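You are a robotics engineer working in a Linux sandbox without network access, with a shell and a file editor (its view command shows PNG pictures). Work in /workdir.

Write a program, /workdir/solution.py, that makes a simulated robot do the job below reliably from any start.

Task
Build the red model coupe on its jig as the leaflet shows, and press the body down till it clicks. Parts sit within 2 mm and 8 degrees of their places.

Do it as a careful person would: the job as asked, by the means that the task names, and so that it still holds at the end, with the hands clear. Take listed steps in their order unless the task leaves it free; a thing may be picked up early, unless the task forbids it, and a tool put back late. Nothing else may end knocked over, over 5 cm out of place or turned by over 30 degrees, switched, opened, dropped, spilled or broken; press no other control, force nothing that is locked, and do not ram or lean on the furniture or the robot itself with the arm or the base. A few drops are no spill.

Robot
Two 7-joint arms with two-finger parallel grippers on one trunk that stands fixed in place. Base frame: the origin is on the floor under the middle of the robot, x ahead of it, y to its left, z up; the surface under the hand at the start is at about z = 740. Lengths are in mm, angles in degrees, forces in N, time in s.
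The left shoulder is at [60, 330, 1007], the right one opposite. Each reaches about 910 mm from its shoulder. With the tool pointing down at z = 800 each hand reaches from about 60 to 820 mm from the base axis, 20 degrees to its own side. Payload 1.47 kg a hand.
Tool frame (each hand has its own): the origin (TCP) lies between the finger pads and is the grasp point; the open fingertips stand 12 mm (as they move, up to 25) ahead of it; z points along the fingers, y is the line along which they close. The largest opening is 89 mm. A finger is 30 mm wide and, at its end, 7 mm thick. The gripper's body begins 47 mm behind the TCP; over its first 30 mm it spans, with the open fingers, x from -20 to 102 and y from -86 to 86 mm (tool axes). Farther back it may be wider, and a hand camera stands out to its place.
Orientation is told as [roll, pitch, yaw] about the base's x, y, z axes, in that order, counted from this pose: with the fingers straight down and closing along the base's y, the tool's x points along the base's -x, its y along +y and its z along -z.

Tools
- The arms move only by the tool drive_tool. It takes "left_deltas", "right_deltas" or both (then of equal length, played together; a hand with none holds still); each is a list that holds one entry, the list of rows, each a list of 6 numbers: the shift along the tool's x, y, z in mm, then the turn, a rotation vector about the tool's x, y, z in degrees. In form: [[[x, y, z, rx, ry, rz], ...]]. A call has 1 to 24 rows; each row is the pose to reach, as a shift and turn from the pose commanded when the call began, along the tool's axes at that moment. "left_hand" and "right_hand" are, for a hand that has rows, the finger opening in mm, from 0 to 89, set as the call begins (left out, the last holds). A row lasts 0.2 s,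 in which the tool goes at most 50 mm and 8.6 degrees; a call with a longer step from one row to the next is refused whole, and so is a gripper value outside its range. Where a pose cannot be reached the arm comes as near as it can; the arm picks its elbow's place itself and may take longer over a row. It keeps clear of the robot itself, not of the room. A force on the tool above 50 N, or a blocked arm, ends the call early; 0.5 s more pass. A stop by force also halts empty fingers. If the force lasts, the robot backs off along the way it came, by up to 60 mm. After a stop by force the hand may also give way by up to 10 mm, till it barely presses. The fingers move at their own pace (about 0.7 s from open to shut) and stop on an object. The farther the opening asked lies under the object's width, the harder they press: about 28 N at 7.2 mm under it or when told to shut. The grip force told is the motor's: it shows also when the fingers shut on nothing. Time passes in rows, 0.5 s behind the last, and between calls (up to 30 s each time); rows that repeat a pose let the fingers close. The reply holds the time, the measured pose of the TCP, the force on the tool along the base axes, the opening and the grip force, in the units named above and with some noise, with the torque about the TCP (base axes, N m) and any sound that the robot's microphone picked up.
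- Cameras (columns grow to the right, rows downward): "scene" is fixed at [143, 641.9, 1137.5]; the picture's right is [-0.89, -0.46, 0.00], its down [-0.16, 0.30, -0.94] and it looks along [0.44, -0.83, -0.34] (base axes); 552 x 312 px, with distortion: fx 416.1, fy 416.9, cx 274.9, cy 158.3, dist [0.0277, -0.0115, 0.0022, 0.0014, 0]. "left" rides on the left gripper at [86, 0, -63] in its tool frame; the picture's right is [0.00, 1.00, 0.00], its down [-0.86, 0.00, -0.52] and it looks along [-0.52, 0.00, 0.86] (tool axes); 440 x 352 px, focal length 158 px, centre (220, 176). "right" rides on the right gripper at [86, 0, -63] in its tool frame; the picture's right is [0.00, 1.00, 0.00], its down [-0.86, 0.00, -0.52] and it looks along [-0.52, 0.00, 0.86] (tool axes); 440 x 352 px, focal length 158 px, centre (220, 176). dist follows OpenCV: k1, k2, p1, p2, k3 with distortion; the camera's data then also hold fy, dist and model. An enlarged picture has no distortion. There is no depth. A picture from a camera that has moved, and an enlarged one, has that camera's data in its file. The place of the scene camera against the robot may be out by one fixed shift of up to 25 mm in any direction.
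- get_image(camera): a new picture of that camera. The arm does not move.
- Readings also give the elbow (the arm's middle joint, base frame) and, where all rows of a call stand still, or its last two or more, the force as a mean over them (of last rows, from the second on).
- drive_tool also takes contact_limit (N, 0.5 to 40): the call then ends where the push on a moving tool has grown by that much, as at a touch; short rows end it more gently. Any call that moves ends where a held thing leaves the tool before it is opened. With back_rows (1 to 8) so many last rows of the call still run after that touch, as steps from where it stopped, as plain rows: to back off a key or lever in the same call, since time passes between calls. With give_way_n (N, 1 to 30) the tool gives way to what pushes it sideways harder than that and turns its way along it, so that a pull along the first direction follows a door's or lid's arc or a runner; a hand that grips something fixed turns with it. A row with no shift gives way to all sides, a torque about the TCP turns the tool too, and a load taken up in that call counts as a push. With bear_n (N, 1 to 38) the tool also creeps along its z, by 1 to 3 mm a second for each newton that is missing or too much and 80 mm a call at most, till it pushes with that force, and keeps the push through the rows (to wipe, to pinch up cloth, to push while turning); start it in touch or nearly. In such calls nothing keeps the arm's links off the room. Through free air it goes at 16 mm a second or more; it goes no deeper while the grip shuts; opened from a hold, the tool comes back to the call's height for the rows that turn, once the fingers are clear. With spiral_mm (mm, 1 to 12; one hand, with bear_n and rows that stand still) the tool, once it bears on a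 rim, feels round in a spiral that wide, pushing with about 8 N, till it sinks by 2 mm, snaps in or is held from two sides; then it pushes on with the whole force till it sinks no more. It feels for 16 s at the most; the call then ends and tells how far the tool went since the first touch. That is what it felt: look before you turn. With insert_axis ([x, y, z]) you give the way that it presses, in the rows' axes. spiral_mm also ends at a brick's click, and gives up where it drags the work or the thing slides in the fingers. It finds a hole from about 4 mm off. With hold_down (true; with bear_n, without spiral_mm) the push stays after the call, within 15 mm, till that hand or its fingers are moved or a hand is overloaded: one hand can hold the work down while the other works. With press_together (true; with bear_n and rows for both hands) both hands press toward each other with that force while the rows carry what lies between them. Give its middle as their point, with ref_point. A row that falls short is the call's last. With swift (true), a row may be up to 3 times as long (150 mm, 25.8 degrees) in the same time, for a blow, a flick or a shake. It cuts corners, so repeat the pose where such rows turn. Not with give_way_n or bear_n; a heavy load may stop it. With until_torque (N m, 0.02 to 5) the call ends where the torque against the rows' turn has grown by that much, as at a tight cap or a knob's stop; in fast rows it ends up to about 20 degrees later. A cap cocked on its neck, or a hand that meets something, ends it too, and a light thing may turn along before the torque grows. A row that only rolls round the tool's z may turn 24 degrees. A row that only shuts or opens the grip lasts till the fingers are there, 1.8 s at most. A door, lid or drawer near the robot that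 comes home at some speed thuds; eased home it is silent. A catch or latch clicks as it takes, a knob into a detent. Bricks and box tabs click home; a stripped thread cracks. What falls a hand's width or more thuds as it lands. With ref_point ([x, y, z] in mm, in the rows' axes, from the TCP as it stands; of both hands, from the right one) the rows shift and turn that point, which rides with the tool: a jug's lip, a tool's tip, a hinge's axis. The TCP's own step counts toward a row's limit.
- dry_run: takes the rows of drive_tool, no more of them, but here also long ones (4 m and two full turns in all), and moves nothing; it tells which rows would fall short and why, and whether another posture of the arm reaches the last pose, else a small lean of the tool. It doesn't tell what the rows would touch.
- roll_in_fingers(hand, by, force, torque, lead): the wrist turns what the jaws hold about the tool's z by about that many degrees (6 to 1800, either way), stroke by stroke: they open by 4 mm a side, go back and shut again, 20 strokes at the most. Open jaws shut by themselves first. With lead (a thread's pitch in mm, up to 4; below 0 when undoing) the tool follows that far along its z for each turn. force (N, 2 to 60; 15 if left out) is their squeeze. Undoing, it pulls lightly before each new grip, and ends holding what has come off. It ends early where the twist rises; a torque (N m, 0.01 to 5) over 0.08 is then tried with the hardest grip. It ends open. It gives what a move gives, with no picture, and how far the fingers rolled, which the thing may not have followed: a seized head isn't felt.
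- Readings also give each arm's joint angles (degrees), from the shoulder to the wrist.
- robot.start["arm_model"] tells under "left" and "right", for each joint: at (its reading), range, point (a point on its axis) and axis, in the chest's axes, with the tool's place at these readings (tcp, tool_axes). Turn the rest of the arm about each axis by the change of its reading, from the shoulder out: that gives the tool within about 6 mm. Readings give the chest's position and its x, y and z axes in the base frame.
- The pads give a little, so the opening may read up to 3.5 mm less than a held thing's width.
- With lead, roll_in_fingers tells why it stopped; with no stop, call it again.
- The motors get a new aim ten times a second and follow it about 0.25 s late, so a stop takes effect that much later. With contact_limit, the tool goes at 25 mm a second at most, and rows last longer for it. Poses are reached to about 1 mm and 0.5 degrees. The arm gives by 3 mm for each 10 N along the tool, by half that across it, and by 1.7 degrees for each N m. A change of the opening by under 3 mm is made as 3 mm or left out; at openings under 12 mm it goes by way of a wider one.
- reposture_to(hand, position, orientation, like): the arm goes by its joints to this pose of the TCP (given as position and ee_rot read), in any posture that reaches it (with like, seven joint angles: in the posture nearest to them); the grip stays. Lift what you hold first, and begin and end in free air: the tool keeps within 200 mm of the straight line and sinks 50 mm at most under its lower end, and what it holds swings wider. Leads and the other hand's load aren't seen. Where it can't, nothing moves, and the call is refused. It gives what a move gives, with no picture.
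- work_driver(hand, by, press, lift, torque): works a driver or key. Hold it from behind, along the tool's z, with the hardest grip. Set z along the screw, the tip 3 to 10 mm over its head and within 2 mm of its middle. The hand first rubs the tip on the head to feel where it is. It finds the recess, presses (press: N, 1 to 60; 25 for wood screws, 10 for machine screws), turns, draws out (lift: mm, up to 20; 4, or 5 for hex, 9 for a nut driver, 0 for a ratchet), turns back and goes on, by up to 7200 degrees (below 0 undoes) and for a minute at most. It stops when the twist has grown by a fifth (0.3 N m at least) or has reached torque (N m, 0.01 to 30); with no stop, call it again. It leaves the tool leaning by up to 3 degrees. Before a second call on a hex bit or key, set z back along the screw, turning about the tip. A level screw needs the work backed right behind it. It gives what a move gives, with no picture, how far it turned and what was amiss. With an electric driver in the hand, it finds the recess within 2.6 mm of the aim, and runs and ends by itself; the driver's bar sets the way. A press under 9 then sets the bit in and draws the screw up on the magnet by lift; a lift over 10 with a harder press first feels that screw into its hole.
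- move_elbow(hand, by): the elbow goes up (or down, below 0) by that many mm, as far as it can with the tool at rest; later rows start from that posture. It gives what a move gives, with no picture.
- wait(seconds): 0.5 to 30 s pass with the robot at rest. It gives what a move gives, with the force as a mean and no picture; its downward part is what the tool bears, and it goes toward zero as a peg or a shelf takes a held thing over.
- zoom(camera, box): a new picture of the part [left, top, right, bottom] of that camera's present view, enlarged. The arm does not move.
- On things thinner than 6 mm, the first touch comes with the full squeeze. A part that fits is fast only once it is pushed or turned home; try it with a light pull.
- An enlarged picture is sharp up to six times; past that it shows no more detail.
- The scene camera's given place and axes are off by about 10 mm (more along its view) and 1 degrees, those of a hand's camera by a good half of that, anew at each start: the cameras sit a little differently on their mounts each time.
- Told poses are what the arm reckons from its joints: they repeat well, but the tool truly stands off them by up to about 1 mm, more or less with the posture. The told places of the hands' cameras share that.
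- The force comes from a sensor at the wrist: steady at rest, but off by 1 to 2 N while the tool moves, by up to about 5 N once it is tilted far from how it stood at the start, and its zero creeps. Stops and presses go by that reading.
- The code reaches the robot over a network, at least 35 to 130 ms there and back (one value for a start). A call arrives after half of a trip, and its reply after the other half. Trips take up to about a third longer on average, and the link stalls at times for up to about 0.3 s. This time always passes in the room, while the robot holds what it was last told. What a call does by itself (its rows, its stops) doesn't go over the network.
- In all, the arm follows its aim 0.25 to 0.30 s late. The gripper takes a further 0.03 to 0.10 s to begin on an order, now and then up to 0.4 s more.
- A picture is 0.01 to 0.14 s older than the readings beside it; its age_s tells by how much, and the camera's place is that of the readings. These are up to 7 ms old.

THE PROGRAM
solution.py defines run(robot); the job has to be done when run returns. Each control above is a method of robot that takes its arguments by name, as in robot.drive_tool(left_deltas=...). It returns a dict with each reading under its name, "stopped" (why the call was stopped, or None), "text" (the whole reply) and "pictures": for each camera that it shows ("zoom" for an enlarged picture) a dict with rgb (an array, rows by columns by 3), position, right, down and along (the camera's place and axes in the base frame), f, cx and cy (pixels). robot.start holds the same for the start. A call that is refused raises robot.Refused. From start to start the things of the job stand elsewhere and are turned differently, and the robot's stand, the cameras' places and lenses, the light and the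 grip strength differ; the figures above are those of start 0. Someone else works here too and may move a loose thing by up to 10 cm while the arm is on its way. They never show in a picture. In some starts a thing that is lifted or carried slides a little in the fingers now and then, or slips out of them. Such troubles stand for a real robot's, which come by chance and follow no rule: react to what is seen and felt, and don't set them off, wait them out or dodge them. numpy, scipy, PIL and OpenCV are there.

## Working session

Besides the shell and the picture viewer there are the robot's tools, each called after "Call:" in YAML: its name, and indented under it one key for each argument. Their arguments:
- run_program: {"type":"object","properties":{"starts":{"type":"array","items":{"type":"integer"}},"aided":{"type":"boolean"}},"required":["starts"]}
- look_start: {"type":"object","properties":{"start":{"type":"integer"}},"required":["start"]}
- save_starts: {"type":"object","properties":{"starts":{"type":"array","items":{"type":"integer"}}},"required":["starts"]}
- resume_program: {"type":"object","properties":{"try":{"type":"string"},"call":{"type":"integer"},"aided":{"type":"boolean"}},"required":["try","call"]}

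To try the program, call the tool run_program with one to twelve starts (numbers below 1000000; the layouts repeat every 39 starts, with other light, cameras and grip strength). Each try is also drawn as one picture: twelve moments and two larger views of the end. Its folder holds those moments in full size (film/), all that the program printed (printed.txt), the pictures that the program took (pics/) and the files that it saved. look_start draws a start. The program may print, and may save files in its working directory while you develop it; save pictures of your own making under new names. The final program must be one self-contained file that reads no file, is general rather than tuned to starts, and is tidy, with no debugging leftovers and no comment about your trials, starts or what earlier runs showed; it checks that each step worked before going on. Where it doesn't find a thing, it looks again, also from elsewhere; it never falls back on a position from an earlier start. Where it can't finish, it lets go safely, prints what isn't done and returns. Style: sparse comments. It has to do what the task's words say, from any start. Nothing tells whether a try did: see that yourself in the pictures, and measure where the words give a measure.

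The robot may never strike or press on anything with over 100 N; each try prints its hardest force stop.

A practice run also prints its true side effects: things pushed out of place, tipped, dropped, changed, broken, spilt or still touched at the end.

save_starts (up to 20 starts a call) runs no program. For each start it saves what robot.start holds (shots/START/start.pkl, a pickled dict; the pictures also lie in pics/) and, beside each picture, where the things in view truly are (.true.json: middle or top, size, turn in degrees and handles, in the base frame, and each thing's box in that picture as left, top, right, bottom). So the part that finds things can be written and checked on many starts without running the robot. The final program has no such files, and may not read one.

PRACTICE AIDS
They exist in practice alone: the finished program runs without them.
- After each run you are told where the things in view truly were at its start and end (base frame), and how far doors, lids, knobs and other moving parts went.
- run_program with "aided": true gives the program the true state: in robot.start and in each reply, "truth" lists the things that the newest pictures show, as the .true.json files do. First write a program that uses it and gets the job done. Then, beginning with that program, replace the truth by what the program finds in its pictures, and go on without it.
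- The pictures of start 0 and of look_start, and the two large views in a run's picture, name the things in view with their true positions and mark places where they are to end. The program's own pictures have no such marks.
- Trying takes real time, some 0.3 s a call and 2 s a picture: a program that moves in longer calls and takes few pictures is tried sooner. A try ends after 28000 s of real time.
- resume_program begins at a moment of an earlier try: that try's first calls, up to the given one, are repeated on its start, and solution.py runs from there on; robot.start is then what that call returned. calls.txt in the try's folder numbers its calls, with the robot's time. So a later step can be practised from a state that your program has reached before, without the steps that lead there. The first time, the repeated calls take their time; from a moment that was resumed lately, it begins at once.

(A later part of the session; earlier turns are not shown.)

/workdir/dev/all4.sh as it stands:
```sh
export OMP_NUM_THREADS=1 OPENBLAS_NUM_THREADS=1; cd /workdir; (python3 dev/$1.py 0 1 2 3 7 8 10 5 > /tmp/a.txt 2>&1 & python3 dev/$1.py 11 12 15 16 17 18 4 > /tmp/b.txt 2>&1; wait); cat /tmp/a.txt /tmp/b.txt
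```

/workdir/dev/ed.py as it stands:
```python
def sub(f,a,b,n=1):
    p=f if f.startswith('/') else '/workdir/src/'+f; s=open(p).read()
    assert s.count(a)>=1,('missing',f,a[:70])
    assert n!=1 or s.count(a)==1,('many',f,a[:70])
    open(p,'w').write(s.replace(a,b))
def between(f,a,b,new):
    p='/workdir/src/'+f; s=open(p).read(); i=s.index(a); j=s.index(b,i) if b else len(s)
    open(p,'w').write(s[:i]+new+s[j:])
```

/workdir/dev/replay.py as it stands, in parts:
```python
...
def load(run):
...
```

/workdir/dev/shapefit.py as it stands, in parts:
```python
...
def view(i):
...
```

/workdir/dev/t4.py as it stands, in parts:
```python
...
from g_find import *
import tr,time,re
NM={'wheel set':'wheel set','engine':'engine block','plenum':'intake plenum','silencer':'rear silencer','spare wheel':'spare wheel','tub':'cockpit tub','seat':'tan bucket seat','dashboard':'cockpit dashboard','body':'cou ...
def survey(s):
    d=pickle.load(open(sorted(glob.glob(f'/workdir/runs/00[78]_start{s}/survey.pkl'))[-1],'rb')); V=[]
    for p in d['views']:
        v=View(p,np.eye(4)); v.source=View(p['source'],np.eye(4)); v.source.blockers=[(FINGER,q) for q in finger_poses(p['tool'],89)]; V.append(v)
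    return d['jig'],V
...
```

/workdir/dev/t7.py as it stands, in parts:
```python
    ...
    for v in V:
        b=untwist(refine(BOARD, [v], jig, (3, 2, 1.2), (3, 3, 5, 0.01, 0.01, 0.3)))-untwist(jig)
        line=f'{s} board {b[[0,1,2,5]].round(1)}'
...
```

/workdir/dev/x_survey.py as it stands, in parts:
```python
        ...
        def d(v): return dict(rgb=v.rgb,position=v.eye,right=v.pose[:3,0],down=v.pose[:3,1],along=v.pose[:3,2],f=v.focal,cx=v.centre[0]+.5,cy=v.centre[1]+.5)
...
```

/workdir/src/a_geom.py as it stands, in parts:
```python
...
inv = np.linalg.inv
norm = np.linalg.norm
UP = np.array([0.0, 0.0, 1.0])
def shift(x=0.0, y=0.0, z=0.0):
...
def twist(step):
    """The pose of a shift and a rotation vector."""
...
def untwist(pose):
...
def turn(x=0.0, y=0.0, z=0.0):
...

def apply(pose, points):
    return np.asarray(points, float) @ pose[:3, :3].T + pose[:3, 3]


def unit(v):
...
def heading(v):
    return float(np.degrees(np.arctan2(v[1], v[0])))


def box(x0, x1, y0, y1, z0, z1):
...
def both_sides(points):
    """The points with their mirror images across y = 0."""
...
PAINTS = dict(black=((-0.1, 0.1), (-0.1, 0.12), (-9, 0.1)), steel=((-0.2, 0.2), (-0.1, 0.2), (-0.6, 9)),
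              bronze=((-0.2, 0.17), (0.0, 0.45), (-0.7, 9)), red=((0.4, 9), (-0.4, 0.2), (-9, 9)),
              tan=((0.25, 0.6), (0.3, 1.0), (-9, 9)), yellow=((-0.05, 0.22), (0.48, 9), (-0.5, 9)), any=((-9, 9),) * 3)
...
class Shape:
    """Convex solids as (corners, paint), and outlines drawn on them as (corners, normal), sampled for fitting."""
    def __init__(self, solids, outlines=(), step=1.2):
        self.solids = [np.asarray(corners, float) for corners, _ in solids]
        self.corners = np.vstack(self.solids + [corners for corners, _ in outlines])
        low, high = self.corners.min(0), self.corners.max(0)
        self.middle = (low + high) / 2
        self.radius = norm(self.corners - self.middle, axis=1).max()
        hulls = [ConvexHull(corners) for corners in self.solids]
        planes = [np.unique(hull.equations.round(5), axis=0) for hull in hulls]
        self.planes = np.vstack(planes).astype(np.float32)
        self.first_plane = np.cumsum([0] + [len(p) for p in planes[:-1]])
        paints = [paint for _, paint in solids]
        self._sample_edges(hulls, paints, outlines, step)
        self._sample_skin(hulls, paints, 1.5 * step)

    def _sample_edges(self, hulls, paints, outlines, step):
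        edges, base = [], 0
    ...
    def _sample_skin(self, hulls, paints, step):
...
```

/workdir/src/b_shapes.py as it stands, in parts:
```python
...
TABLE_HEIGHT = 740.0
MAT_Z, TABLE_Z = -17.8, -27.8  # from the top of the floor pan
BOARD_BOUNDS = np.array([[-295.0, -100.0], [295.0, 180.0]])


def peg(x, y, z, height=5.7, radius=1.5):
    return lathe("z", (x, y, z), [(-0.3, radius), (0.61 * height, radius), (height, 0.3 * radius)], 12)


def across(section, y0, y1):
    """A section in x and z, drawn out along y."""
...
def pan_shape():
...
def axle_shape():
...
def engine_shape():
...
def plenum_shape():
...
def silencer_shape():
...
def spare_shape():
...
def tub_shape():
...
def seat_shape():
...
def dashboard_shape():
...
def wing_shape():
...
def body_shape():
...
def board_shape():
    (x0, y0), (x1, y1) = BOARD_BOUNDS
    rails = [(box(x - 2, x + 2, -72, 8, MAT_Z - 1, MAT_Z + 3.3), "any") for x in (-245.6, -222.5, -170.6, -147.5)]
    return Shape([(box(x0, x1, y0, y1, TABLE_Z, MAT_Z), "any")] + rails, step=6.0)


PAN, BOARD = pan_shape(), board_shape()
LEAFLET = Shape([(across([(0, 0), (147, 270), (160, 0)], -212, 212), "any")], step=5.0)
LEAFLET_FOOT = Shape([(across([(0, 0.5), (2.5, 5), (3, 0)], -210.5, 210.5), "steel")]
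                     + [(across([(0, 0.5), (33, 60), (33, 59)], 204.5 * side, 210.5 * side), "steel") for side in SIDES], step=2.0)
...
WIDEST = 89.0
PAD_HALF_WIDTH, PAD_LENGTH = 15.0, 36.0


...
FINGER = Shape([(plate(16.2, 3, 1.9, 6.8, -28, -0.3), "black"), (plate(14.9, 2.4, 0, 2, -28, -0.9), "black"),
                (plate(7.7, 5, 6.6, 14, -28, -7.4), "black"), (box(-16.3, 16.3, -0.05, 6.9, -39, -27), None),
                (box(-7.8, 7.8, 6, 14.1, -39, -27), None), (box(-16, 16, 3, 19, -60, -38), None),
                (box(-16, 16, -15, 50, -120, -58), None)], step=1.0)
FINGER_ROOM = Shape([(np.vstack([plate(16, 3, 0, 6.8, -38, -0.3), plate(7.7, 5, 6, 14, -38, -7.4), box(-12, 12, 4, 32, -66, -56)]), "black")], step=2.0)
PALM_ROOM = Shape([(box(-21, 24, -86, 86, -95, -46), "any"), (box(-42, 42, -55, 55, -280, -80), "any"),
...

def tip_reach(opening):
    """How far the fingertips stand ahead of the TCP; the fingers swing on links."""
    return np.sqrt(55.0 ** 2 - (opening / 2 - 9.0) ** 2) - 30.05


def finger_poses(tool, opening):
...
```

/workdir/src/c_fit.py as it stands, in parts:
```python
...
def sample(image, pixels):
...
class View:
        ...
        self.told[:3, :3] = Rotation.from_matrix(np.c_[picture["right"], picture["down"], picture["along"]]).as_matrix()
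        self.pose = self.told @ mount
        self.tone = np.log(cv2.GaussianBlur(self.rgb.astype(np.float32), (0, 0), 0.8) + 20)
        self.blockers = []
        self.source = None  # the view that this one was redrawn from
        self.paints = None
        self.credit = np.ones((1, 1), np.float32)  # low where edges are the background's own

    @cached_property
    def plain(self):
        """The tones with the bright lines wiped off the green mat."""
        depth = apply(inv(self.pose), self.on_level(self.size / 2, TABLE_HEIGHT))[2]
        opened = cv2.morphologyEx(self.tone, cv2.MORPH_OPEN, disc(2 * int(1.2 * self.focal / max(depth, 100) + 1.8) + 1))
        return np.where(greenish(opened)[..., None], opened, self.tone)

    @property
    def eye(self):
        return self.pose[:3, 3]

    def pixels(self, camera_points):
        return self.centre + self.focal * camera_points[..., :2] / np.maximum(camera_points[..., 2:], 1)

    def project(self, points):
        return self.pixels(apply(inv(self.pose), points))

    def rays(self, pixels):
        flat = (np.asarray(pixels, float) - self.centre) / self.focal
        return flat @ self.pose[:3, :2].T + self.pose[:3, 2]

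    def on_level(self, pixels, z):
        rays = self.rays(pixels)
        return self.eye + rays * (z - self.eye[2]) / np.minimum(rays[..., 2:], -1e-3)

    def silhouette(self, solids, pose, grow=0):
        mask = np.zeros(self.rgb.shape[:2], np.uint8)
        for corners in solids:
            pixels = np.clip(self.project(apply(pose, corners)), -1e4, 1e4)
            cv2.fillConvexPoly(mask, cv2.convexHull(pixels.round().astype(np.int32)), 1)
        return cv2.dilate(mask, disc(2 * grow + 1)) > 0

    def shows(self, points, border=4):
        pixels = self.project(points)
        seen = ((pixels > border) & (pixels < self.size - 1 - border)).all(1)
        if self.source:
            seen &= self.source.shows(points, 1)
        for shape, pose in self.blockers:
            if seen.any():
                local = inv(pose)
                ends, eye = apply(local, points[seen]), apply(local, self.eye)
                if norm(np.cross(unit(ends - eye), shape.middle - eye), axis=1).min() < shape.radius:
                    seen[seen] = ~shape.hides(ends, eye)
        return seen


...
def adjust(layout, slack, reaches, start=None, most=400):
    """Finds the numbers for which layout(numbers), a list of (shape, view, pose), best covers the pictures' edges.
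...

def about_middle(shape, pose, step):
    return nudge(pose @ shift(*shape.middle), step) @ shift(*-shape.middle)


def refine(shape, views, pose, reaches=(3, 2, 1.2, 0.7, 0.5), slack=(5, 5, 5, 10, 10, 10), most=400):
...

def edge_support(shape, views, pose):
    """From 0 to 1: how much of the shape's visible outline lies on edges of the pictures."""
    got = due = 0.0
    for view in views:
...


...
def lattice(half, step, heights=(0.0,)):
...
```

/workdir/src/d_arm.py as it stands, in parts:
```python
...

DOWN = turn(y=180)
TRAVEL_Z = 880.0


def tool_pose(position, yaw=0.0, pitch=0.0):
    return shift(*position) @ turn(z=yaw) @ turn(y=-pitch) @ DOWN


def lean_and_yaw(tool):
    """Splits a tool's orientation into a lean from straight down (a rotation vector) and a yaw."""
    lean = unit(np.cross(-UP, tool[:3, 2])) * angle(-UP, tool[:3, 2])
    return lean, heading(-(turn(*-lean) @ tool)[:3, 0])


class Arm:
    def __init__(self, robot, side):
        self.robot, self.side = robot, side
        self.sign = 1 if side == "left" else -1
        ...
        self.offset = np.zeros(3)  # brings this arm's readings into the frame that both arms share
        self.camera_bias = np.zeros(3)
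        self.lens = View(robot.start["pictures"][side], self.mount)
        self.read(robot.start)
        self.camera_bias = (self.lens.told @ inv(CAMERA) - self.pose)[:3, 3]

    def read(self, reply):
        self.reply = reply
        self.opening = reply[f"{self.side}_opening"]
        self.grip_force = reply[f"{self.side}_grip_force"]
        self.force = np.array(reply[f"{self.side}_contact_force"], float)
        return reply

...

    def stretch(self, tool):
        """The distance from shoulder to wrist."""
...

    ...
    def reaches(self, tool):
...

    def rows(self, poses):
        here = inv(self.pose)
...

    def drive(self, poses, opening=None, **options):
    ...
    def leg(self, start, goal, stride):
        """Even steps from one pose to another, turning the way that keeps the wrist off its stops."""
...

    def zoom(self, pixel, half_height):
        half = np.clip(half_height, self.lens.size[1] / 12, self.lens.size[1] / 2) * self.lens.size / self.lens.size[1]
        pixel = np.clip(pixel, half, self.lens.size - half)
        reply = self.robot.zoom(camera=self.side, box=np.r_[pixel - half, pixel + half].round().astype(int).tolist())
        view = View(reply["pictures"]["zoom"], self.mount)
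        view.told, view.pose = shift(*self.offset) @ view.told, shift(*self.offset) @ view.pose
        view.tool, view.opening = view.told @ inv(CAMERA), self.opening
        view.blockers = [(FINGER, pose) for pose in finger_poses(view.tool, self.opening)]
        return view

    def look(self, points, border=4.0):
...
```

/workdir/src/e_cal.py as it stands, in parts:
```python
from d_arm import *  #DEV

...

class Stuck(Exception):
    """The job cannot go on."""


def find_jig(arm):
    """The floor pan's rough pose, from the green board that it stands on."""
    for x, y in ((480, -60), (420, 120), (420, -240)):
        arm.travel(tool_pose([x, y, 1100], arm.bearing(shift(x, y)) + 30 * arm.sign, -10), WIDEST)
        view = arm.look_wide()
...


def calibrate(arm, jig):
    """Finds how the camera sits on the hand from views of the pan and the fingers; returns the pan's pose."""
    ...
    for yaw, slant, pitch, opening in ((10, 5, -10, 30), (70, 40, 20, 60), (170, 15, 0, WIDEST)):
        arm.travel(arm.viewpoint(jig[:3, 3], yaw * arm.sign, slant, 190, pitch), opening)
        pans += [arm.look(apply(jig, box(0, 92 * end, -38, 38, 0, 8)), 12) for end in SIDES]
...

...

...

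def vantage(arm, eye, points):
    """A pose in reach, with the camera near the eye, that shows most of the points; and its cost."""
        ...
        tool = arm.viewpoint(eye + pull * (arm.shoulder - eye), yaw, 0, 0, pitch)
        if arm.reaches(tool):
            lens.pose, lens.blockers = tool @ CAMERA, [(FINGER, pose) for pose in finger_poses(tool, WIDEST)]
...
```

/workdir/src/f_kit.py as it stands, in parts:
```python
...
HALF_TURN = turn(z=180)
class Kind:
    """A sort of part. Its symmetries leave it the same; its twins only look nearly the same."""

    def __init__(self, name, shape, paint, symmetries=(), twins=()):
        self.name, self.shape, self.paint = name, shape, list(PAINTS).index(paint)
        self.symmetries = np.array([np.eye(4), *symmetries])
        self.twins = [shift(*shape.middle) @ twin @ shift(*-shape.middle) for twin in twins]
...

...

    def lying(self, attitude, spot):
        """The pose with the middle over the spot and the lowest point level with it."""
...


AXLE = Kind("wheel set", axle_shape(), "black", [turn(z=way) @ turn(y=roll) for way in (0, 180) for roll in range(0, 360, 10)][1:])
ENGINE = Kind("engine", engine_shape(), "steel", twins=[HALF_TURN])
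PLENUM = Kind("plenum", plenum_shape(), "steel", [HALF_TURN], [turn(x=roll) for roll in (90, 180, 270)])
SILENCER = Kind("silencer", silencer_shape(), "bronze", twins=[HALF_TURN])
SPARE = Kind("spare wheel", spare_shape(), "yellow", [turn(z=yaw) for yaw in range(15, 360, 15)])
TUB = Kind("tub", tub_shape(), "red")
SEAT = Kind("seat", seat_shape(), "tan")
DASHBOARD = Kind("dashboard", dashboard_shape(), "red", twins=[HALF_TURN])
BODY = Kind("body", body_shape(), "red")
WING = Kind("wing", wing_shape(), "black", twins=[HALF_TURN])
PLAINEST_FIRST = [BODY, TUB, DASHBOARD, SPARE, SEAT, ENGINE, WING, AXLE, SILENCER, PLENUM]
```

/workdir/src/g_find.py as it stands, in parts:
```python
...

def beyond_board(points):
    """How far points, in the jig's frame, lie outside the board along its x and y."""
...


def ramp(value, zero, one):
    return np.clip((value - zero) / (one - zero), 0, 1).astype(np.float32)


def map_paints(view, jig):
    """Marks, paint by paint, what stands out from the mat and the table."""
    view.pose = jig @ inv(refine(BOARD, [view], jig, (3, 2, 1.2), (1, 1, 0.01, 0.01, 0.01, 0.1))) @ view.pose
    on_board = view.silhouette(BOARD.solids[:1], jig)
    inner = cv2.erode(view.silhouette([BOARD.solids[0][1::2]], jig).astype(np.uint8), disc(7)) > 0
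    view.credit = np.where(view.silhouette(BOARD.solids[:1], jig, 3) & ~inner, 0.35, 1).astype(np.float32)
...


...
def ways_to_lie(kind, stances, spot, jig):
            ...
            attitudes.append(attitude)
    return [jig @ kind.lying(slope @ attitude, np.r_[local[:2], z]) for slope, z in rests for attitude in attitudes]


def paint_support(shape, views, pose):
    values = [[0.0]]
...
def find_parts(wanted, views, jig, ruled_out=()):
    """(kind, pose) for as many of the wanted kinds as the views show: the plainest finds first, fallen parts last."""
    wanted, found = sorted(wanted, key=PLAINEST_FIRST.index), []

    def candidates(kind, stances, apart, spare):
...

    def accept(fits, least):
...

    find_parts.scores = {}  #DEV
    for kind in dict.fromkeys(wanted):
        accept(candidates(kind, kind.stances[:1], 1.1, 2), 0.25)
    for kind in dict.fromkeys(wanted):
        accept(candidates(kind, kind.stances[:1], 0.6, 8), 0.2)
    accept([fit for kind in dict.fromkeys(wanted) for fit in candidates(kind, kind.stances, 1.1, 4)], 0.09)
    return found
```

```bash
cd /workdir; cat > dev/e.py <<'E'
from ed import *
sub('b_shapes.py','PAN, BOARD = pan_shape(), board_shape()\n','''PAN, BOARD = pan_shape(), board_shape()
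MAT = Shape([(box(*(BOARD_BOUNDS + [[2], [-2]]).T.ravel(), MAT_Z - 0.1, MAT_Z), "any")], step=6.0)
''')
sub('g_find.py','''    view.pose = jig @ inv(refine(BOARD, [view], jig, (3, 2, 1.2), (1, 1, 0.01, 0.01, 0.01, 0.1))) @ view.pose
''','')
sub('g_find.py','view.silhouette([BOARD.solids[0][1::2]], jig)','view.silhouette(MAT.solids, jig)')
sub('g_find.py','def map_paints','''def true_up(view, jig):
    """Turns the camera a trifle, so that the mat and the pan show where they are."""
    def layout(step):
        return [(shape, view, view.pose @ inv(view.pose @ turn(*step)) @ jig) for shape in (MAT, PAN)]
    view.pose = view.pose @ turn(*adjust(layout, [0.1] * 3, (3.5, 2.5, 1.5, 1.1)))


def map_paints''')
sub('/workdir/dev/t4.py','V.append(v)',"V.append(v); true_up(v,d['jig'])")
sub('/workdir/dev/t7.py','refine(BOARD','refine(MAT')
E
python3 dev/e.py; python3 dev/t7.py 18 7;  sh dev/all4.sh t4
```

```text
18 board [-0.  -0.1 -0.9  0. ] tub[ 740 -320]:[ 0.1 -0.7] dash[ 540 -220]:[ 0.6 -0.7] spar[490 -10]:[ 0.2 -1.3]
18 board [-0.  -0.2 -0.   0. ] tub[ 740 -320]:[ 0.3 -0. ] dash[ 540 -220]:[-0.   0.2] spar[490 -10]:[-0.2 -0.5]
18 board [ 0.1 -0.  -0.4  0. ] spar[490 -10]:[-0.  -0.1] engi[710 280]:[ 0.1 -1.1] whee[490 270]:[ 0.  -0.3] whee[600 240]:[0.1 0.2]
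18 board [0.3 0.1 0.4 0.1] spar[490 -10]:[-0.2 -2.6] engi[710 280]:[ 0.7 -2.7] whee[490 270]:[ 0.2 -1.6] whee[600 240]:[-0.4 -1.9]
7 board [-0.   0.4 -0.2  0. ] tub[ 650 -270]:[ 0.  -0.3] dash[ 540 -400]:[ 0.9 -0.7]
7 board [ 0.1 -0.5 -0.7  0. ] tub[ 650 -270]:[ 0.1 -0.5] dash[ 540 -400]:[0.8 0.4]
7 board [-0.1  0.5 -1.1 -0.1] spar[640  70]:[-0.  -0.1] engi[780 170]:[-0.6 -1. ] whee[640 240]:[ 0.3 -0.8] whee[550 110]:[ 0.  -0.2]
7 board [ 0.2 -0.1 -0.2  0.1] spar[640  70]:[-0.2 -2. ] engi[780 170]:[-0.6 -2. ] whee[640 240]:[ 0.1 -2.7] whee[550 110]:[-0.1 -1.9]
0: t1,2 leaflet [792. -67.  -1.] | plen 0.40 BAD(d2 y-0 t14/0) t27
1: t1,2 leaflet [791.  51.   0.] | sile 0.23 t32
2: t1,2 leaflet [ 853. -138.   -1.] | plen 0.31 BAD(d3 y1 t67/90) | plen 0.25 BAD(d4 y-8 t48/0) t29
3: t1,2 leaflet [793. -47.  -2.] t25
7: t1,2 leaflet [ 850. -135.   -2.] | plen 0.29 BAD(d3 y-1 t65/90) | seat 0.24 BAD(d7 y-180 t5/78) t36
8: t1,2 leaflet [796.  21.   2.] | sile 0.26 t32
10: t1,2 leaflet [ 805. -136.   -0.] t29
5: t1,2 leaflet [ 840. -126.   -2.] | sile 0.27 t23
11: t1,2 leaflet [856. -95.  -1.] | engi 0.27 | sile 0.16 BAD(d2 y0 t177/0) t45
12: t1,2 leaflet [842. -47.   4.] | plen 0.21 BAD(d3 y1 t144/37) t47
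15: t1,2 leaflet [793. -95.  -0.] | plen 0.27 t27
16: t1,2 leaflet [840. -69.   4.] | wing 0.46 BAD(d2 y-0 t10/0) | sile 0.14 BAD(d2 y-2 t104/0) t59
17: t1,2 leaflet [842. -69.   0.] | sile 0.20 | plen 0.41 BAD(d1 y-1 t67/90) t43
18: t1,2 leaflet [797. -33.  -1.] | plen 0.25 | sile 0.25 BAD(d3 y0 t112/0) t54
4: t1,2 leaflet [ 797. -136.    2.] | sile 0.32 BAD(d57 y13 t9/14) | plen 0.28 BAD(d288 y-7 t71/0) | plen 0.10 BAD(d58 y-13 t157/0) t48
```

```bash
cd /workdir; cat > dev/t8.py <<'E'
from t4 import *
import t4
t4.true_up=lambda *a:0
R={}
for s in (0,1,2,3,5,7,8,10,11,12,15,16,17,18,4):
    jig,V=survey(s)
    for k,v in enumerate(V):
        for nm,ax,c in(('x-',0,-295),('x+',0,295),('y-',1,-100),('y+',1,180)):
            d=np.arange(-7,7,.1); al=np.linspace(-90,170,60) if ax==0 else np.linspace(-280,280,120)
            P=np.zeros((len(al),len(d),3)); P[...,ax]=c+d; P[...,1-ax]=al[:,None]; P[...,2]=MAT_Z; P=apply(jig,P)
            ok=v.shows(P[:,70],20)
            if ok.sum()<20: continue
            t=sample(v.tone,v.project(P[ok])); g=np.median(t[...,1]-t[...,0],axis=0)
            R.setdefault((nm,k),[]).append(c+d[np.argmin(abs(g-(g[0]+g[-1])/2))])
for k in sorted(R): print(k,np.mean(R[k]).round(1),np.std(R[k]).round(1))
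E
python3 dev/t8.py
```

```text
('x+', 0) 293.3 0.4
('x+', 1) 293.3 0.5
('x-', 2) -291.6 0.6
('x-', 3) -291.3 0.5
('y+', 0) 177.6 1.5
('y+', 1) 178.1 2.4
('y+', 2) 177.4 0.4
('y+', 3) 178.0 0.9
('y-', 0) -97.6 0.7
('y-', 1) -97.5 0.4
('y-', 2) -97.6 0.3
('y-', 3) -97.3 0.7
```

```bash
cd /workdir; cat > dev/e.py <<'E'
from ed import *
sub('b_shapes.py','[[-295.0, -100.0], [295.0, 180.0]]','[[-294.1, -99.9], [295.9, 180.1]]')
sub('b_shapes.py','[[2], [-2]]','[[2.5], [-2.5]]')
sub('g_find.py','''    for kind in dict.fromkeys(wanted):
        accept(candidates(kind, kind.stances[:1], 1.1, 2), 0.25)
    for kind in dict.fromkeys(wanted):
        accept(candidates(kind, kind.stances[:1], 0.6, 8), 0.2)
''','''    for apart, spare, least in ((1.1, 2, 0.27), (0.6, 7, 0.2)):
        for rivals in PLAINEST_FIRST:
            accept([fit for kind in rivals if kind in wanted for fit in candidates(kind, kind.stances[:1], apart, spare)], least)
''')
sub('g_find.py','sorted(wanted, key=PLAINEST_FIRST.index), []','list(wanted), []')
sub('f_kit.py','[BODY, TUB, DASHBOARD, SPARE, SEAT, ENGINE, WING, AXLE, SILENCER, PLENUM]','[[BODY], [TUB], [DASHBOARD], [SPARE], [SEAT], [ENGINE], [WING], [AXLE], [SILENCER, PLENUM]]')
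sub('/workdir/dev/t4.py','import tr,time,re\n','import tr,time,re\nPLAINEST_FIRST=sum(PLAINEST_FIRST,[])\n')
E
python3 dev/e.py; sh dev/all4.sh t4
```

```text
0: t1,2 leaflet [793. -68.  -2.] | plen 0.40 BAD(d2 y-0 t14/0) t30
1: t1,2 leaflet [791.  51.   0.] | sile 0.24 t36
2: t1,2 leaflet [ 853. -138.   -1.] | plen 0.28 BAD(d4 y-9 t50/0) | plen 0.31 BAD(d3 y1 t67/90) t38
3: t1,2 leaflet [793. -48.  -2.] t27
7: t1,2 leaflet [ 851. -134.   -2.] | plen 0.28 BAD(d3 y1 t66/90) | seat 0.23 BAD(d7 y-179 t7/78) t35
8: t1,2 leaflet [797.  21.   2.] | plen 0.28 | sile 0.25 t41
10: t1,2 leaflet [ 805. -136.   -0.] t29
5: t1,2 leaflet [ 840. -130.   -2.] t25
11: t1,2 leaflet [856. -92.  -1.] | sile 0.17 BAD(d2 y0 t177/0) t59
12: t1,2 leaflet [843. -47.   3.] | plen 0.20 t37
15: t1,2 leaflet [793. -96.  -0.] | plen 0.27 t35
16: t1,2 leaflet [841. -69.   2.] | wing 0.46 BAD(d2 y-0 t10/0) | sile 0.15 BAD(d2 y-4 t106/0) t63
17: t1,2 leaflet [842. -70.   0.] | plen 0.40 BAD(d1 y-1 t67/90) | sile 0.21 t37
18: t1,2 leaflet [799. -30.  -1.] | plen 0.26 | sile 0.25 BAD(d4 y-0 t112/0) t46
4: t1,2 leaflet [ 797. -135.    2.] | plen 0.31 BAD(d289 y-8 t70/0) | sile 0.10 BAD(d2 y-1 t22/14) t58
```

```bash
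cd /workdir; cat > dev/e.py <<'E'
from ed import *
between('b_shapes.py','FINGER_ROOM = ','def tip_reach','''PALM = np.array([(-21, 24, 0, 86, -95, -46), (-42, 42, 0, 55, -280, -80), (-62, -30, 0, 25, -135, -85),
                 (20, 90, 0, 8, -135, -75), (70, 112, 0, 17, -100, -50)], float)


''')
sub('b_shapes.py','PAD_HALF_WIDTH, PAD_LENGTH = 15.0, 36.0\n','')
open('/workdir/src/b_shapes.py','a').write('''

def hand_boxes(narrow, wide):
    """The room that the hand takes between two openings, as ranges of x, |y| and z; the fingers come first."""
    tip, inner, outer = max(tip_reach(narrow), tip_reach(wide)), narrow / 2, wide / 2
    return np.vstack([[(-16.2, 16.2, inner, outer + 6.8, -50, tip - 2), (-14.3, 14.3, inner, outer + 6.8, -50, tip),
                       (-7.7, 7.7, inner, outer + 14, -50, tip - 7.4), (-16, 16, inner, outer + 28, -50, tip - 38)], PALM])


def hand_corners(narrow, wide):
    return both_sides(np.vstack([box(*ranges) for ranges in hand_boxes(narrow, wide)]))


def room_around(tools, boxes, cloud):
    """For each pose of the tool, the distance from the boxes to the nearest point of the cloud."""
    room = np.full(len(tools), 99.0)
    for first in range(0, len(tools) * (len(cloud) > 0), 32):
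        some = tools[first:first + 32]
        x, y, z = (np.float32(some[:, :3, i] @ cloud.T - (some[:, :3, i] * some[:, :3, 3]).sum(1)[:, None]) for i in range(3))
        y = abs(y)
        for x0, x1, y0, y1, z0, z1 in boxes.tolist():
            squares = (x - x.clip(x0, x1)) ** 2 + (y - y.clip(y0, y1)) ** 2 + (z - z.clip(z0, z1)) ** 2
            room[first:first + 32] = np.minimum(room[first:first + 32], np.sqrt(squares.min(1)))
    return room
''')
sub('a_geom.py','''        self._sample_skin(hulls, paints, 1.5 * step)
''','''        self._sample_skin(hulls, paints, 1.5 * step)
        self.cloud = np.vstack([self.points[self.sharp], self.skin[::2], self.points[~self.sharp][::3]])
''')
between('c_fit.py','def about_middle','def edge_support','''def refine(shape, views, pose, reaches=(3, 2, 1.2, 0.7, 0.5), slack=(5, 5, 5, 10, 10, 10), most=400, axes=np.eye(4)):
    """The pose nearby that fits best; the slack is along and about the given axes, set in the shape's middle."""
    pivot = axes.copy()
    pivot[:3, 3] = apply(pose, shape.middle)
    rest = inv(pivot) @ pose

    def layout(step):
        moved = pivot @ twist(step) @ rest
        return [(shape, view, moved) for view in views]
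    return pivot @ twist(adjust(layout, slack, reaches, most=most)) @ rest


''')
# ---- arm
between('d_arm.py','DOWN = ','class Arm','''DOWN = turn(y=180)


def tool_pose(position, yaw=0.0, pitch=0.0):
    return shift(*position) @ turn(z=yaw) @ turn(y=-pitch) @ DOWN


def lean_of(tools):
    return np.degrees(np.arccos(np.clip(-tools[..., 2, 2], -1, 1)))


def yaw_of(tools):
    """The yaw that is left once the tool's lean is undone."""
    return heading(-tools[..., :2, 0] - tools[..., :2, 2] * tools[..., 2:3, 0] / (1.000001 - tools[..., 2:3, 2]))


''')
sub('a_geom.py','return float(np.degrees(np.arctan2(v[1], v[0])))','return np.degrees(np.arctan2(v[..., 1], v[..., 0]))')
between('d_arm.py','    def stretch','    def rows','''    def stretch(self, tools):
        """The distance from shoulder to wrist."""
        axis = tools[..., :3, 2]
        to_wrist = tools[..., :3, 3] - 247 * axis - self.shoulder
        axial = (to_wrist * axis).sum(-1)
        return np.hypot(axial, norm(np.cross(to_wrist, axis), axis=-1) - 76)

    def bearing(self, tools):
        return heading(tools[..., :3, 3] - 150 * tools[..., :3, 2] - self.shoulder)

    def wrist_turn(self, tools):
        """From 0 to 360; the last joint's stops lie at both ends."""
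        return (yaw_of(tools) - self.bearing(tools)) % 360

    def strain(self, tools):
        """Zero for an easy pose, infinite for one out of reach."""
        stretch, wound = self.stretch(tools), abs(self.wrist_turn(tools) - 180)
        inward = -(unit(tools[..., :2, 3] - self.shoulder[:2]) * tools[..., :2, 2]).sum(-1)
        nearness = np.maximum([(stretch - 600) / 36, (310 - stretch) / 50, (wound - 140) / 26, (inward - 0.2) / 0.5], 0)
        return np.where(nearness.max(0) < 1, (nearness ** 2).sum(0), np.inf)

''')
between('d_arm.py','    def leg','    def zoom','''    def leg(self, start, goal, stride=35.0):
        """Even steps from one pose to another, turning the way that keeps the wrist off its stops."""
        lean0, lean1 = (unit(np.cross(-UP, tool[:3, 2])) * lean_of(tool) for tool in (start, goal))
        yaw = yaw_of(start)
        swing = (yaw_of(goal) - yaw + 180) % 360 - 180
        wound = self.wrist_turn(start) + swing + self.bearing(start) - self.bearing(goal)
        swing -= 360 * (int(wound > 365) - int(wound < -5))
        count = int(max(norm((goal - start)[:3, 3]) / stride, np.hypot(swing, norm(lean1 - lean0)) / 6.5)) + 1
        return [shift(*(start + (goal - start) * t)[:3, 3]) @ turn(*(lean0 + (lean1 - lean0) * t)) @ turn(z=yaw + swing * t) @ DOWN
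                for t in np.arange(1, count + 1) / count]

    def move(self, *goals, opening=None, stride=40.0, **options):
        """Goes through the poses and comes to rest; tells whether it got there."""
        path = [self.pose]
        for goal in goals:
            step = untwist(inv(path[-1]) @ goal)
            count = int(max(norm(step[:3]) / stride, norm(step[3:]) / 7.5)) + 1
            path += [path[-1] @ twist(step * t) for t in np.arange(1, count + 1) / count]
        path = path[1:] + path[-1:]
        for first in range(0, len(path), 24):
            if not close(self.pose, path[first], 49, 8.5) or self.drive(path[first:first + 24], opening, **options)["stopped"]:
                return False
        return close(self.pose, goals[-1], 4, 3)

    def grip(self, opening):
        return self.drive([self.pose] * 3, opening)

''')
sub('a_geom.py','def apply(','''def close(pose, other, distance, degrees):
    step = untwist(inv(pose) @ other)
    return norm(step[:3]) < distance and norm(step[3:]) < degrees


def apply(''')
sub('d_arm.py','''        reply = self.robot.zoom(camera=self.side, box=np.r_[pixel - half, pixel + half].round().astype(int).tolist())
''','''        for _ in range(5):  # the arm may still be creeping
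            before = self.pose
            reply = self.read(self.robot.zoom(camera=self.side, box=np.r_[pixel - half, pixel + half].round().astype(int).tolist()))
            if close(before, self.pose, 0.28, 0.18):
                break
''')
sub('d_arm.py','''        self.reply = reply
        self.opening = reply[f"{self.side}_opening"]
        self.grip_force = reply[f"{self.side}_grip_force"]
        self.force = np.array(reply[f"{self.side}_contact_force"], float)
''','''        self.reply = reply = {**getattr(self, "reply", {}), **reply}
        self.opening = reply[f"{self.side}_opening"]
        self.force = np.array(reply[f"{self.side}_contact_force"], float)
''')
sub('d_arm.py','''        self.camera_bias = np.zeros(3)
''','''        self.camera_bias = np.zeros(3)
        self.load = np.zeros((0, 3))  # the corners of what it holds
''')
sub('d_arm.py','''        view.blockers = [(FINGER, pose) for pose in finger_poses(view.tool, self.opening)]
''','''        view.blockers = [(FINGER, pose) for pose in finger_poses(view.tool, self.opening)]
        view.call = getattr(self.robot, "n", 0)  #DEV
''')
# ---- calibration uses the table for its moves
sub('e_cal.py','from d_arm import *  #DEV','from d_table import *  #DEV')
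between('e_cal.py','class Stuck','def find_jig','')
sub('e_cal.py','def find_jig(arm):','def find_jig(table, arm):')
sub('e_cal.py','arm.travel(tool_pose([x','table.travel(arm, tool_pose([x')
sub('e_cal.py','def calibrate(arm, jig):','def calibrate(table, arm, jig):')
sub('e_cal.py','arm.travel(arm.viewpoint','table.travel(arm, arm.viewpoint')
sub('e_cal.py','def vantage(arm, eye','def vantage(table, arm, eye')
sub('e_cal.py','        if arm.reaches(tool):','        if table.admits(arm, tool):')
# ---- kit
sub('f_kit.py','''    def __init__(self, name, shape, paint, symmetries=(), twins=()):
        self.name, self.shape, self.paint = name, shape, list(PAINTS).index(paint)
''','''    def __init__(self, name, shape, paint, holds, symmetries=(), twins=()):
        self.name, self.shape, self.paint, self.holds = name, shape, list(PAINTS).index(paint), holds
''')
sub('f_kit.py','''    """A sort of part. Its symmetries leave it the same; its twins only look nearly the same."""
''','''    """A sort of part. Its symmetries leave it the same; its twins only look nearly the same.

    A hold is the axis along which the fingers close, the block that they close on, and a cost."""
''')
between('f_kit.py','AXLE = Kind','PLAINEST_FIRST','''    @cached_property
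    def grips(self):
        """The tool's poses in the part's frame, with the width and the cost of each."""
        tools, widths, costs = [], [], []
        for axis, block, penalty in self.holds:
            frame = shift(*block.mean(0)) @ dict(x=turn(z=90), y=turn(), z=turn(x=90))[axis] @ DOWN
            length, width, height = np.ptp(apply(inv(frame), block), axis=0)
            face = apply(frame, lattice(7, 1)[:, [0, 2, 1]] / 15 * [length, 0, height])
            for pitch, flip in itertools.product([0] if len(self.symmetries) > 30 else range(0, 360, 15), (0, 180)):
                turned = frame @ turn(y=pitch) @ turn(z=flip)
                x, _, z = apply(inv(turned), face).T
                for side, depth in itertools.product((0, -4, 4, -7, 7, -10, 10, -14, 14), np.arange(z.min() + 3, z.max() + 4, max(1.2, z.max() / 4))):
                    covered = (abs(x - side) < 14.5) & (z < depth - 0.7) & (z > depth - 34)
                    area = covered.mean() * length * height
                    if area > min(20, 0.5 * length * height):
                        lever = norm((face[covered].mean(0) - block.mean(0))[:2])
                        tools.append(turned @ shift(side, 0, depth - tip_reach(width)))
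                        widths.append(width)
                        costs.append(penalty + 6 / np.sqrt(area) + 0.08 * lever + 0.01 * abs(side))
        tools, widths, costs = np.array(tools), np.array(widths), np.array(costs)
        free = np.ones(len(tools), bool)
        for width in set(widths):
            free[widths == width] = room_around(tools[widths == width], hand_boxes(width + 3, width + 3), self.shape.cloud) > 0.5
        return tools[free], widths[free], costs[free]


AXLE = Kind("wheel set", axle_shape(), "black",
            [("y", box(-9, 9, -38.5, 38.5, -9, 9), 0), ("y", box(-9, 9, 28.5, 38.5, -12, 12), 3), ("x", box(-13, 13, 29.5, 37.5, -3, 3), 3)],
            [turn(z=way) @ turn(y=roll) for way in (0, 180) for roll in range(0, 360, 10)][1:])
ENGINE = Kind("engine", engine_shape(), "steel",
              [("x", box(-18.3, 19.3, -12, 12, 5, 14.5), 0), ("y", box(-14, 14, -20.35, 20.35, 8.5, 14.5), 0)], twins=[HALF_TURN])
PLENUM = Kind("plenum", plenum_shape(), "steel", [(axis, box(-15.05, 15.05, -5.55, 5.55, 0, 9), cost) for axis, cost in zip("xyz", (0, 1, 1))],
              [HALF_TURN])
SILENCER = Kind("silencer", silencer_shape(), "bronze",
                [("y", box(-5.5, 5.5, -21.05, 21.05, 0, 12), 0), ("x", box(-7.4, 5.55, -21, 21, 0, 12), 1.5), ("z", box(-5.5, 5.5, -21, 21, 0, 12), 1)],
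                twins=[HALF_TURN])
SPARE = Kind("spare wheel", spare_shape(), "yellow", [("y", box(-4, 4, -11, 11, 0.5, 7.5), 0), ("z", box(-8, 8, -8, 8, 0, 8), 1)],
             [turn(z=yaw) for yaw in range(15, 360, 15)])
TUB = Kind("tub", tub_shape(), "red", [("y", box(-18, 18, -32.25, 32.25, 0, 14), 0), ("x", box(-33.95, 33.95, -20, 20, 0, 9.7), 0.3)])
SEAT = Kind("seat", seat_shape(), "tan",
            [("y", box(-16.5, -13.5, -6.35, 6.35, 22.5, 30), 0), ("y", box(-12, -8, -9.05, 9.05, 5, 20), 0), ("y", box(-11, 11, -9.65, 9.65, 0, 4), 0.3)])
DASHBOARD = Kind("dashboard", dashboard_shape(), "red",
                 [("y", box(-6, 6, -29, 29, 0, 8.9), 0), ("x", box(-6.05, 6.05, -25, 6, 0, 8.9), 1), ("z", box(-6, 6, -25, 6, 0, 8.9), 1.5)])
BODY = Kind("body", body_shape(), "red", [("y", box(-12, 20, -39.8, 39.8, 7, 21), 0)])
WING = Kind("wing", wing_shape(), "black", [("y", box(-8.8, 7.8, -34.08, 34.08, 4.1, 12.7), 0), ("x", box(-7.9, 7.3, -20, 20, 6, 10.7), 3)],
            twins=[HALF_TURN])
''')
sub('f_kit.py','@ attitude\n\n\n    @cached','@ attitude\n\n    @cached')
open('/workdir/src/f_kit.py','a').write('''
# The leaflet's steps: each part with its place on the floor pan
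STEPS = [(AXLE, (-51, 0, 4.2)), (AXLE, (56, 0, 4.2)), (ENGINE, (-53.36, 0, 0)), (PLENUM, (-53, 10, 14.5)), (PLENUM, (-53, -10, 14.5)),
         (SILENCER, (-82, 0, 0)), (SPARE, (75, 0, 0)), (TUB, (3, 0, 0)), (SEAT, (-5.1, 16, 1.6)), (SEAT, (-5.1, -16, 1.6)),
         (DASHBOARD, (29.5, 0, 9.8)), (BODY, (0, 0, -1.9)), (WING, (-80, 0, 29.1))]
''')
E
python3 dev/e.py; cat > src/d_table.py <<'E'
from d_arm import *  #DEV

# ---------------------------------------------------------------- what is on the table, and the ways round it


class Stuck(Exception):
    """The job cannot go on."""


class Setback(Exception):
    """A step went wrong and is to be begun again."""


class Part:
    def __init__(self, kind, pose):
        self.kind, self.shape, self.pose = kind, kind.shape, pose
        self.place = None  # on the floor pan, once it is fitted

    @property
    def middle(self):
        return apply(self.pose, self.shape.middle)


class Table:
    def __init__(self):
        self.jig = self.leaflet = None
        self.parts = []

    @property
    def level(self):
        return TABLE_HEIGHT if self.jig is None else self.jig[2, 3] + TABLE_Z

    def things(self, without=None):
        fixed = [(PAN, self.jig), (BOARD, self.jig), (LEAFLET, self.leaflet)]
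        return [thing for thing in fixed if thing[1] is not None] + [(part.shape, part.pose) for part in self.parts if part is not without]

    def room(self, tools, narrow, wide, without=None):
        """How far the hand stays from everything in each of these poses, which lie near one another."""
        cloud = np.vstack([apply(pose, shape.cloud) for shape, pose in self.things(without)])
        boxes = hand_boxes(narrow, wide)
        corners = tools[:, None, :3, 3] + hand_corners(narrow, wide) @ tools[:, :3, :3].transpose(0, 2, 1)
        local = apply(inv(self.jig), corners)
        floor = np.minimum(local[..., 2] - TABLE_Z, np.maximum(beyond_board(local).max(2), local[..., 2] - MAT_Z))
        room = (floor - 6 * (hand_corners(narrow, wide)[:, 2] < -40)).min(1)
        above = room > 0
        if above.any():
            distance = norm((cloud - tools[above, :3, 3].mean(0))[:, :2], axis=1)
            fingers = room_around(tools[above], boxes[:4], cloud[distance < wide / 2 + 65])
            palm = room_around(tools[above], boxes[4:], cloud[distance < 220][::4]) - 9
            room[above] = np.min([room[above], fingers, palm], axis=0)
        return room

    def cleared(self, arm, tool):
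        """The pose raised over everything and drawn back from the leaflet."""
        corners = np.vstack([hand_corners(0, WIDEST), arm.load])
        tops = [apply(part.pose, part.shape.corners)[:, 2].max() for part in self.parts]
        tool = shift(z=max(max(tops + [self.level + 52]) + 10 - apply(tool, corners)[:, 2].min(), 0)) @ tool
        if self.leaflet is None:
            return tool
        x, y, z = apply(inv(self.leaflet) @ tool, corners).T
        depth = np.minimum(x - z * LEAFLET_SLOPE + 12, 2 * (LEAFLET_HALF_WIDTH + 50 - abs(y))).max()
        return shift(*-max(depth, 0) * self.leaflet[:3, 0]) @ tool

    def admits(self, arm, tool):
        return arm.strain(tool) < np.inf and close(tool, self.cleared(arm, tool), 0.5, 1)

    def travel(self, arm, goal, opening=None):
        """Goes up, across over everything, and down."""
        for _ in range(2):
            start, end = self.cleared(arm, arm.pose), self.cleared(arm, goal)
            if arm.move(start, *(self.cleared(arm, pose) for pose in arm.leg(start, end)), goal, opening=opening):
                return
            print("  travel fell short", untwist(inv(goal) @ arm.pose).round(1), arm.reply["stopped"], arm.reply[f"{arm.side}_joint angles"])  #DEV
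            if arm.reply["stopped"]:
                break
        raise Setback(f"the {arm.side} arm did not get through")
E
python3 - <<'E'
from dev.ed import *
between('g_find.py','def beyond_board','def ramp','')
sub('b_shapes.py','''LEAFLET = Shape([(across([(0, 0), (147, 270), (160, 0)], -212, 212), "any")], step=5.0)''','''LEAFLET = Shape([(across([(0, 0), (270 * LEAFLET_SLOPE, 270), (160, 0)], -LEAFLET_HALF_WIDTH, LEAFLET_HALF_WIDTH), "any")], step=3.0)''')
sub('b_shapes.py','''

def peg(''','''LEAFLET_HALF_WIDTH, LEAFLET_SLOPE = 212.0, 0.544


def beyond_board(points):
    """How far points, in the jig's frame, lie outside the board along its x and y."""
    return np.maximum(BOARD_BOUNDS[0] - points[..., :2], points[..., :2] - BOARD_BOUNDS[1])


def peg(''')
sub('b_shapes.py','"any")] + rails, step=6.0)','"any")] + rails, step=2.5)')
E
cat > src/h_plan.py <<'E'
from g_find import *  #DEV

# ---------------------------------------------------------------- choosing grips

PICK_GAP, RELEASE_GAP = 6.0, 3.0  # how much wider than the part the fingers stand
REGRIP_COST = 4.0


def tightness(room, least=0.6):
    return np.where(room > least, 0.5 * np.maximum(2.6 - room, 0) ** 2, np.inf)


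def pose_costs(table, arms, part, pose, gap, easy_lean, roll=0.0):
    """The tool's poses by symmetry and grip for the part at a pose, and by arm what they cost."""
    grips, widths, _ = part.kind.grips
    tools = (pose @ part.kind.symmetries)[:, None] @ grips @ shift(z=15) @ turn(x=roll) @ shift(z=-15)
    strain = np.array([arm.strain(tools) + 0.2 * arm.strain(shift(z=40) @ tools) for arm in arms])
    room = np.zeros(tools.shape[:2])
    for width in set(widths):
        some = (lean_of(tools) < 66) & (strain.min(0) < np.inf) & (widths == width)
        room[some] = table.room(tools[some], width - 2, min(width + gap + 0.4 * abs(roll), WIDEST), part)
    return tools, strain + tightness(room) + (lean_of(tools) / easy_lean) ** 2 + abs(roll) / 4


def bare_table_costs(kind, tools, widths):
    """The cost of each of these poses of the tool over a bare table at z = 0."""
    room = np.zeros(tools.shape[:-2])
    for width in set(widths):
        corners = hand_corners(width - 2, min(width + PICK_GAP, WIDEST))
        some = tools[..., widths == width, 2, :]
        room[..., widths == width] = (some[..., :3] @ corners.T + some[..., 3:] - 8 * (corners[:, 2] < -40)).min(-1)
    return tightness(room, 1.0) + np.where(lean_of(tools) < 62, (lean_of(tools) / 45) ** 2, np.inf)


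class Plan:
    """What it costs to get a part to its place from each grip, be it by setting it down and taking it anew."""

    def __init__(self, table, arms, part, goal):
        self.table, self.arms, self.part, self.goal = table, arms, part, goal
        kind = part.kind
        grips, widths, own = kind.grips
        self.direct = pose_costs(table, arms, part, goal, RELEASE_GAP, 18)[1].min(1)
        self.rests = np.array([kind.lying(stance, np.zeros(3)) for stance in kind.stances])
        self.rest_tools = (self.rests[:, None] @ kind.symmetries)[:, :, None] @ grips
        self.rest_costs = bare_table_costs(kind, self.rest_tools, widths)
        self.tallness = np.array([apply(rest, kind.shape.middle)[2] / 10 for rest in self.rests]) * (np.arange(len(self.rests)) > 0)
        at_rest = self.rest_costs.min(1)
        self.via_table = np.full(len(grips), np.inf)
        for _ in range(4):
            self.onward = own + np.minimum(self.direct.min(0), self.via_table)
            self.via_table = (at_rest + ((at_rest + self.onward).min(1) + self.tallness)[:, None]).min(0) + REGRIP_COST

    def picks(self):
        """Ways to take the part as it lies, as (arm, the tool's pose, the part's pose in the tool, width), best first."""
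        part = self.part
        grips, widths, own = part.kind.grips
        for rolls in ([0], [-6, 6], [-12, 12], [-20, 20]):
            tools, costs = map(np.array, zip(*(pose_costs(self.table, self.arms, part, part.pose, PICK_GAP, 45, roll) for roll in rolls)))
            costs = costs + own + np.minimum(self.direct, self.via_table)[:, None]
            while costs.min() < np.inf:
                roll, hand, symmetry, grip = np.unravel_index(costs.argmin(), costs.shape)
                tool = tools[roll, symmetry, grip]
                print(f"  pick {self.arms[hand].side} cost {costs.min():.1f} own {own[grip]:.1f} direct {self.direct[hand, grip]:.1f} w{widths[grip]:.0f} lean {lean_of(tool):.0f} roll {rolls[roll]}")  #DEV
                yield self.arms[hand], tool, inv(part.kind.symmetries[symmetry] @ grips[grip]), widths[grip]
                costs[:, hand][abs(tools - tool)[..., :3, :3].max((-1, -2)) < 0.2] = np.inf

    def fitting(self, arm, held, width):
        """The cost of fitting the part as it is held, and the tool's pose for it."""
        tools = self.goal @ self.part.kind.symmetries @ inv(held)
        room = self.table.room(tools, width - 2, width + RELEASE_GAP, self.part)
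        costs = arm.strain(tools) + tightness(room + 0.4, 0.45) + (lean_of(tools) / 18) ** 2
        return costs.min(), tools[costs.argmin()]

    def setting_down(self, arm, held, width, spot):
        """The cost of setting the part down at a free spot and going on from there, and the tool's pose for it."""
        options = []
        for yaw, (i, rest) in itertools.product(range(0, 360, 20), enumerate(self.rests)):
            frame = shift(*spot) @ turn(z=yaw)
            tools = rest @ self.part.kind.symmetries @ inv(held)
            costs = bare_table_costs(self.part.kind, shift(z=0.8) @ tools, np.full(len(tools), width)) + arm.strain(frame @ tools)
            after = self.rest_costs[i] + self.onward
            if costs.min() < np.inf and after.min() < np.inf:
                good = after < after.min() + 3
                after = min((after[good] + other.strain(frame @ self.rest_tools[i][good])).min() for other in self.arms)
                options.append((costs.min() + self.tallness[i] + REGRIP_COST + after, frame @ tools[costs.argmin()]))
        return min(options, key=lambda option: option[0], default=(np.inf, None))
E
cat > dev/t9.py <<'E'
from replay import *
from h_plan import *
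import time
K={k.name:k for k in sum(PLAINEST_FIRST,[])}
class R: pass
for s in sys.argv[1:]:
    r=R(); r.start=pickle.load(open(f'shots/{s}/start.pkl','rb')); arms=[Arm(r,'left'),Arm(r,'right')]
    T=Table(); T.jig,T.leaflet,out=pickle.load(open(f'dev/lay{s}.pkl','rb')); T.parts=[Part(K[n],p) for n,p in out]
    for k,pl in STEPS:
        t=time.time(); part=[p for p in T.parts if p.kind is k and p.place is None][0]; goal=T.jig@shift(*pl)
        P=Plan(T,arms,part,goal); print(s,k.name,part.middle.round(0),len(k.grips[0]),len(k.stances),end=' ')
        for arm,tool,held,w in P.picks():
            c,tl=P.fitting(arm,held,w); c2,t2=P.setting_down(arm,held,w,np.array([400,0,740.]))
            if len(sys.argv)==2: print('      fit',c.round(1),'tip',apply(inv(goal)@tl,[0,0,tip_reach(w)]).round(1),lean_of(tl).round(),'down',round(c2,1),f't{time.time()-t:.1f}')
            break
        else: print('NONE')
        part.pose=goal; part.place=pl
E
python3 dev/t9.py 2
```

```text
2 wheel set [537. 108. 757.] 302 2   pick right cost 0.4 own 0.4 direct 0.0 w77 lean 8 roll 0
      fit 0.0 tip [ 0.  -0.  -7.2] 0.0 down 4.3 t1.4
2 wheel set [656.   3. 761.] 302 2   pick right cost 0.4 own 0.4 direct 0.0 w77 lean 4 roll 0
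      fit 0.0 tip [ 4.  -0.  -5.1] 0.0 down 4.4 t1.6
2 engine [690. 146. 759.] 6716 6   pick left cost 1.6 own 0.7 direct 1.0 w38 lean 2 roll 0
      fit 0.8 tip [ 0.5 -4.   8.8] 0.0 down 4.5 t0.8
2 plenum [808.  91. 752.] 10224 4 NONE
2 plenum [ 828. -176.  745.] 10224 4   pick right cost 27.0 own 1.3 direct inf w30 lean 38 roll 0
      fit inf tip [-0.  -0.7 18.8] 105.0 down 25.0 t0.9
2 silencer [ 556. -151.  755.] 10376 6   pick right cost 0.8 own 0.8 direct 0.0 w42 lean 3 roll 0
      fit 0.0 tip [-10.   -0.    4.4] 0.0 down 4.7 t1.0
2 spare wheel [590. -62. 753.] 6420 3   pick right cost 1.2 own 1.2 direct 0.0 w22 lean 1 roll 0
      fit 0.0 tip [ 8.7 -5.   3.1] 0.0 down 5.1 t4.5
2 tub [ 781. -435.  759.] 6888 6   pick right cost 5.3 own 0.9 direct 2.8 w64 lean 30 roll 0
      fit 2.8 tip [-8.4 -0.  12.4] 30.0 down 4.9 t1.2
2 seat [ 623. -302.  765.] 6154 6   pick right cost 1.4 own 1.4 direct 0.0 w13 lean 1 roll 0
      fit 0.0 tip [-15.   -0.   23.1] 0.0 down 5.4 t1.2
2 seat [ 535. -222.  765.] 6154 6   pick right cost 1.4 own 1.4 direct 0.0 w13 lean 4 roll 0
      fit 0.0 tip [-15.   -0.   23.2] 0.0 down 5.4 t0.9
2 dashboard [ 541. -372.  756.] 6930 6   pick right cost 1.3 own 1.1 direct 0.2 w58 lean 1 roll 0
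      fit 0.0 tip [ 0.  -0.   5.6] 0.0 down 5.3 t1.1
2 body [ 743. -145.  770.] 1836 6   pick right cost 1.3 own 0.3 direct 0.0 w80 lean 1 roll 0
      fit 0.0 tip [ 4.  -0.   4.5] 0.0 down 4.3 t0.8
2 wing [ 666. -445.  751.] 6480 6   pick right cost 1.0 own 0.9 direct 0.0 w68 lean 15 roll 0
      fit 0.0 tip [-0.5  0.   9.4] 0.0 down 4.5 t1.0
```

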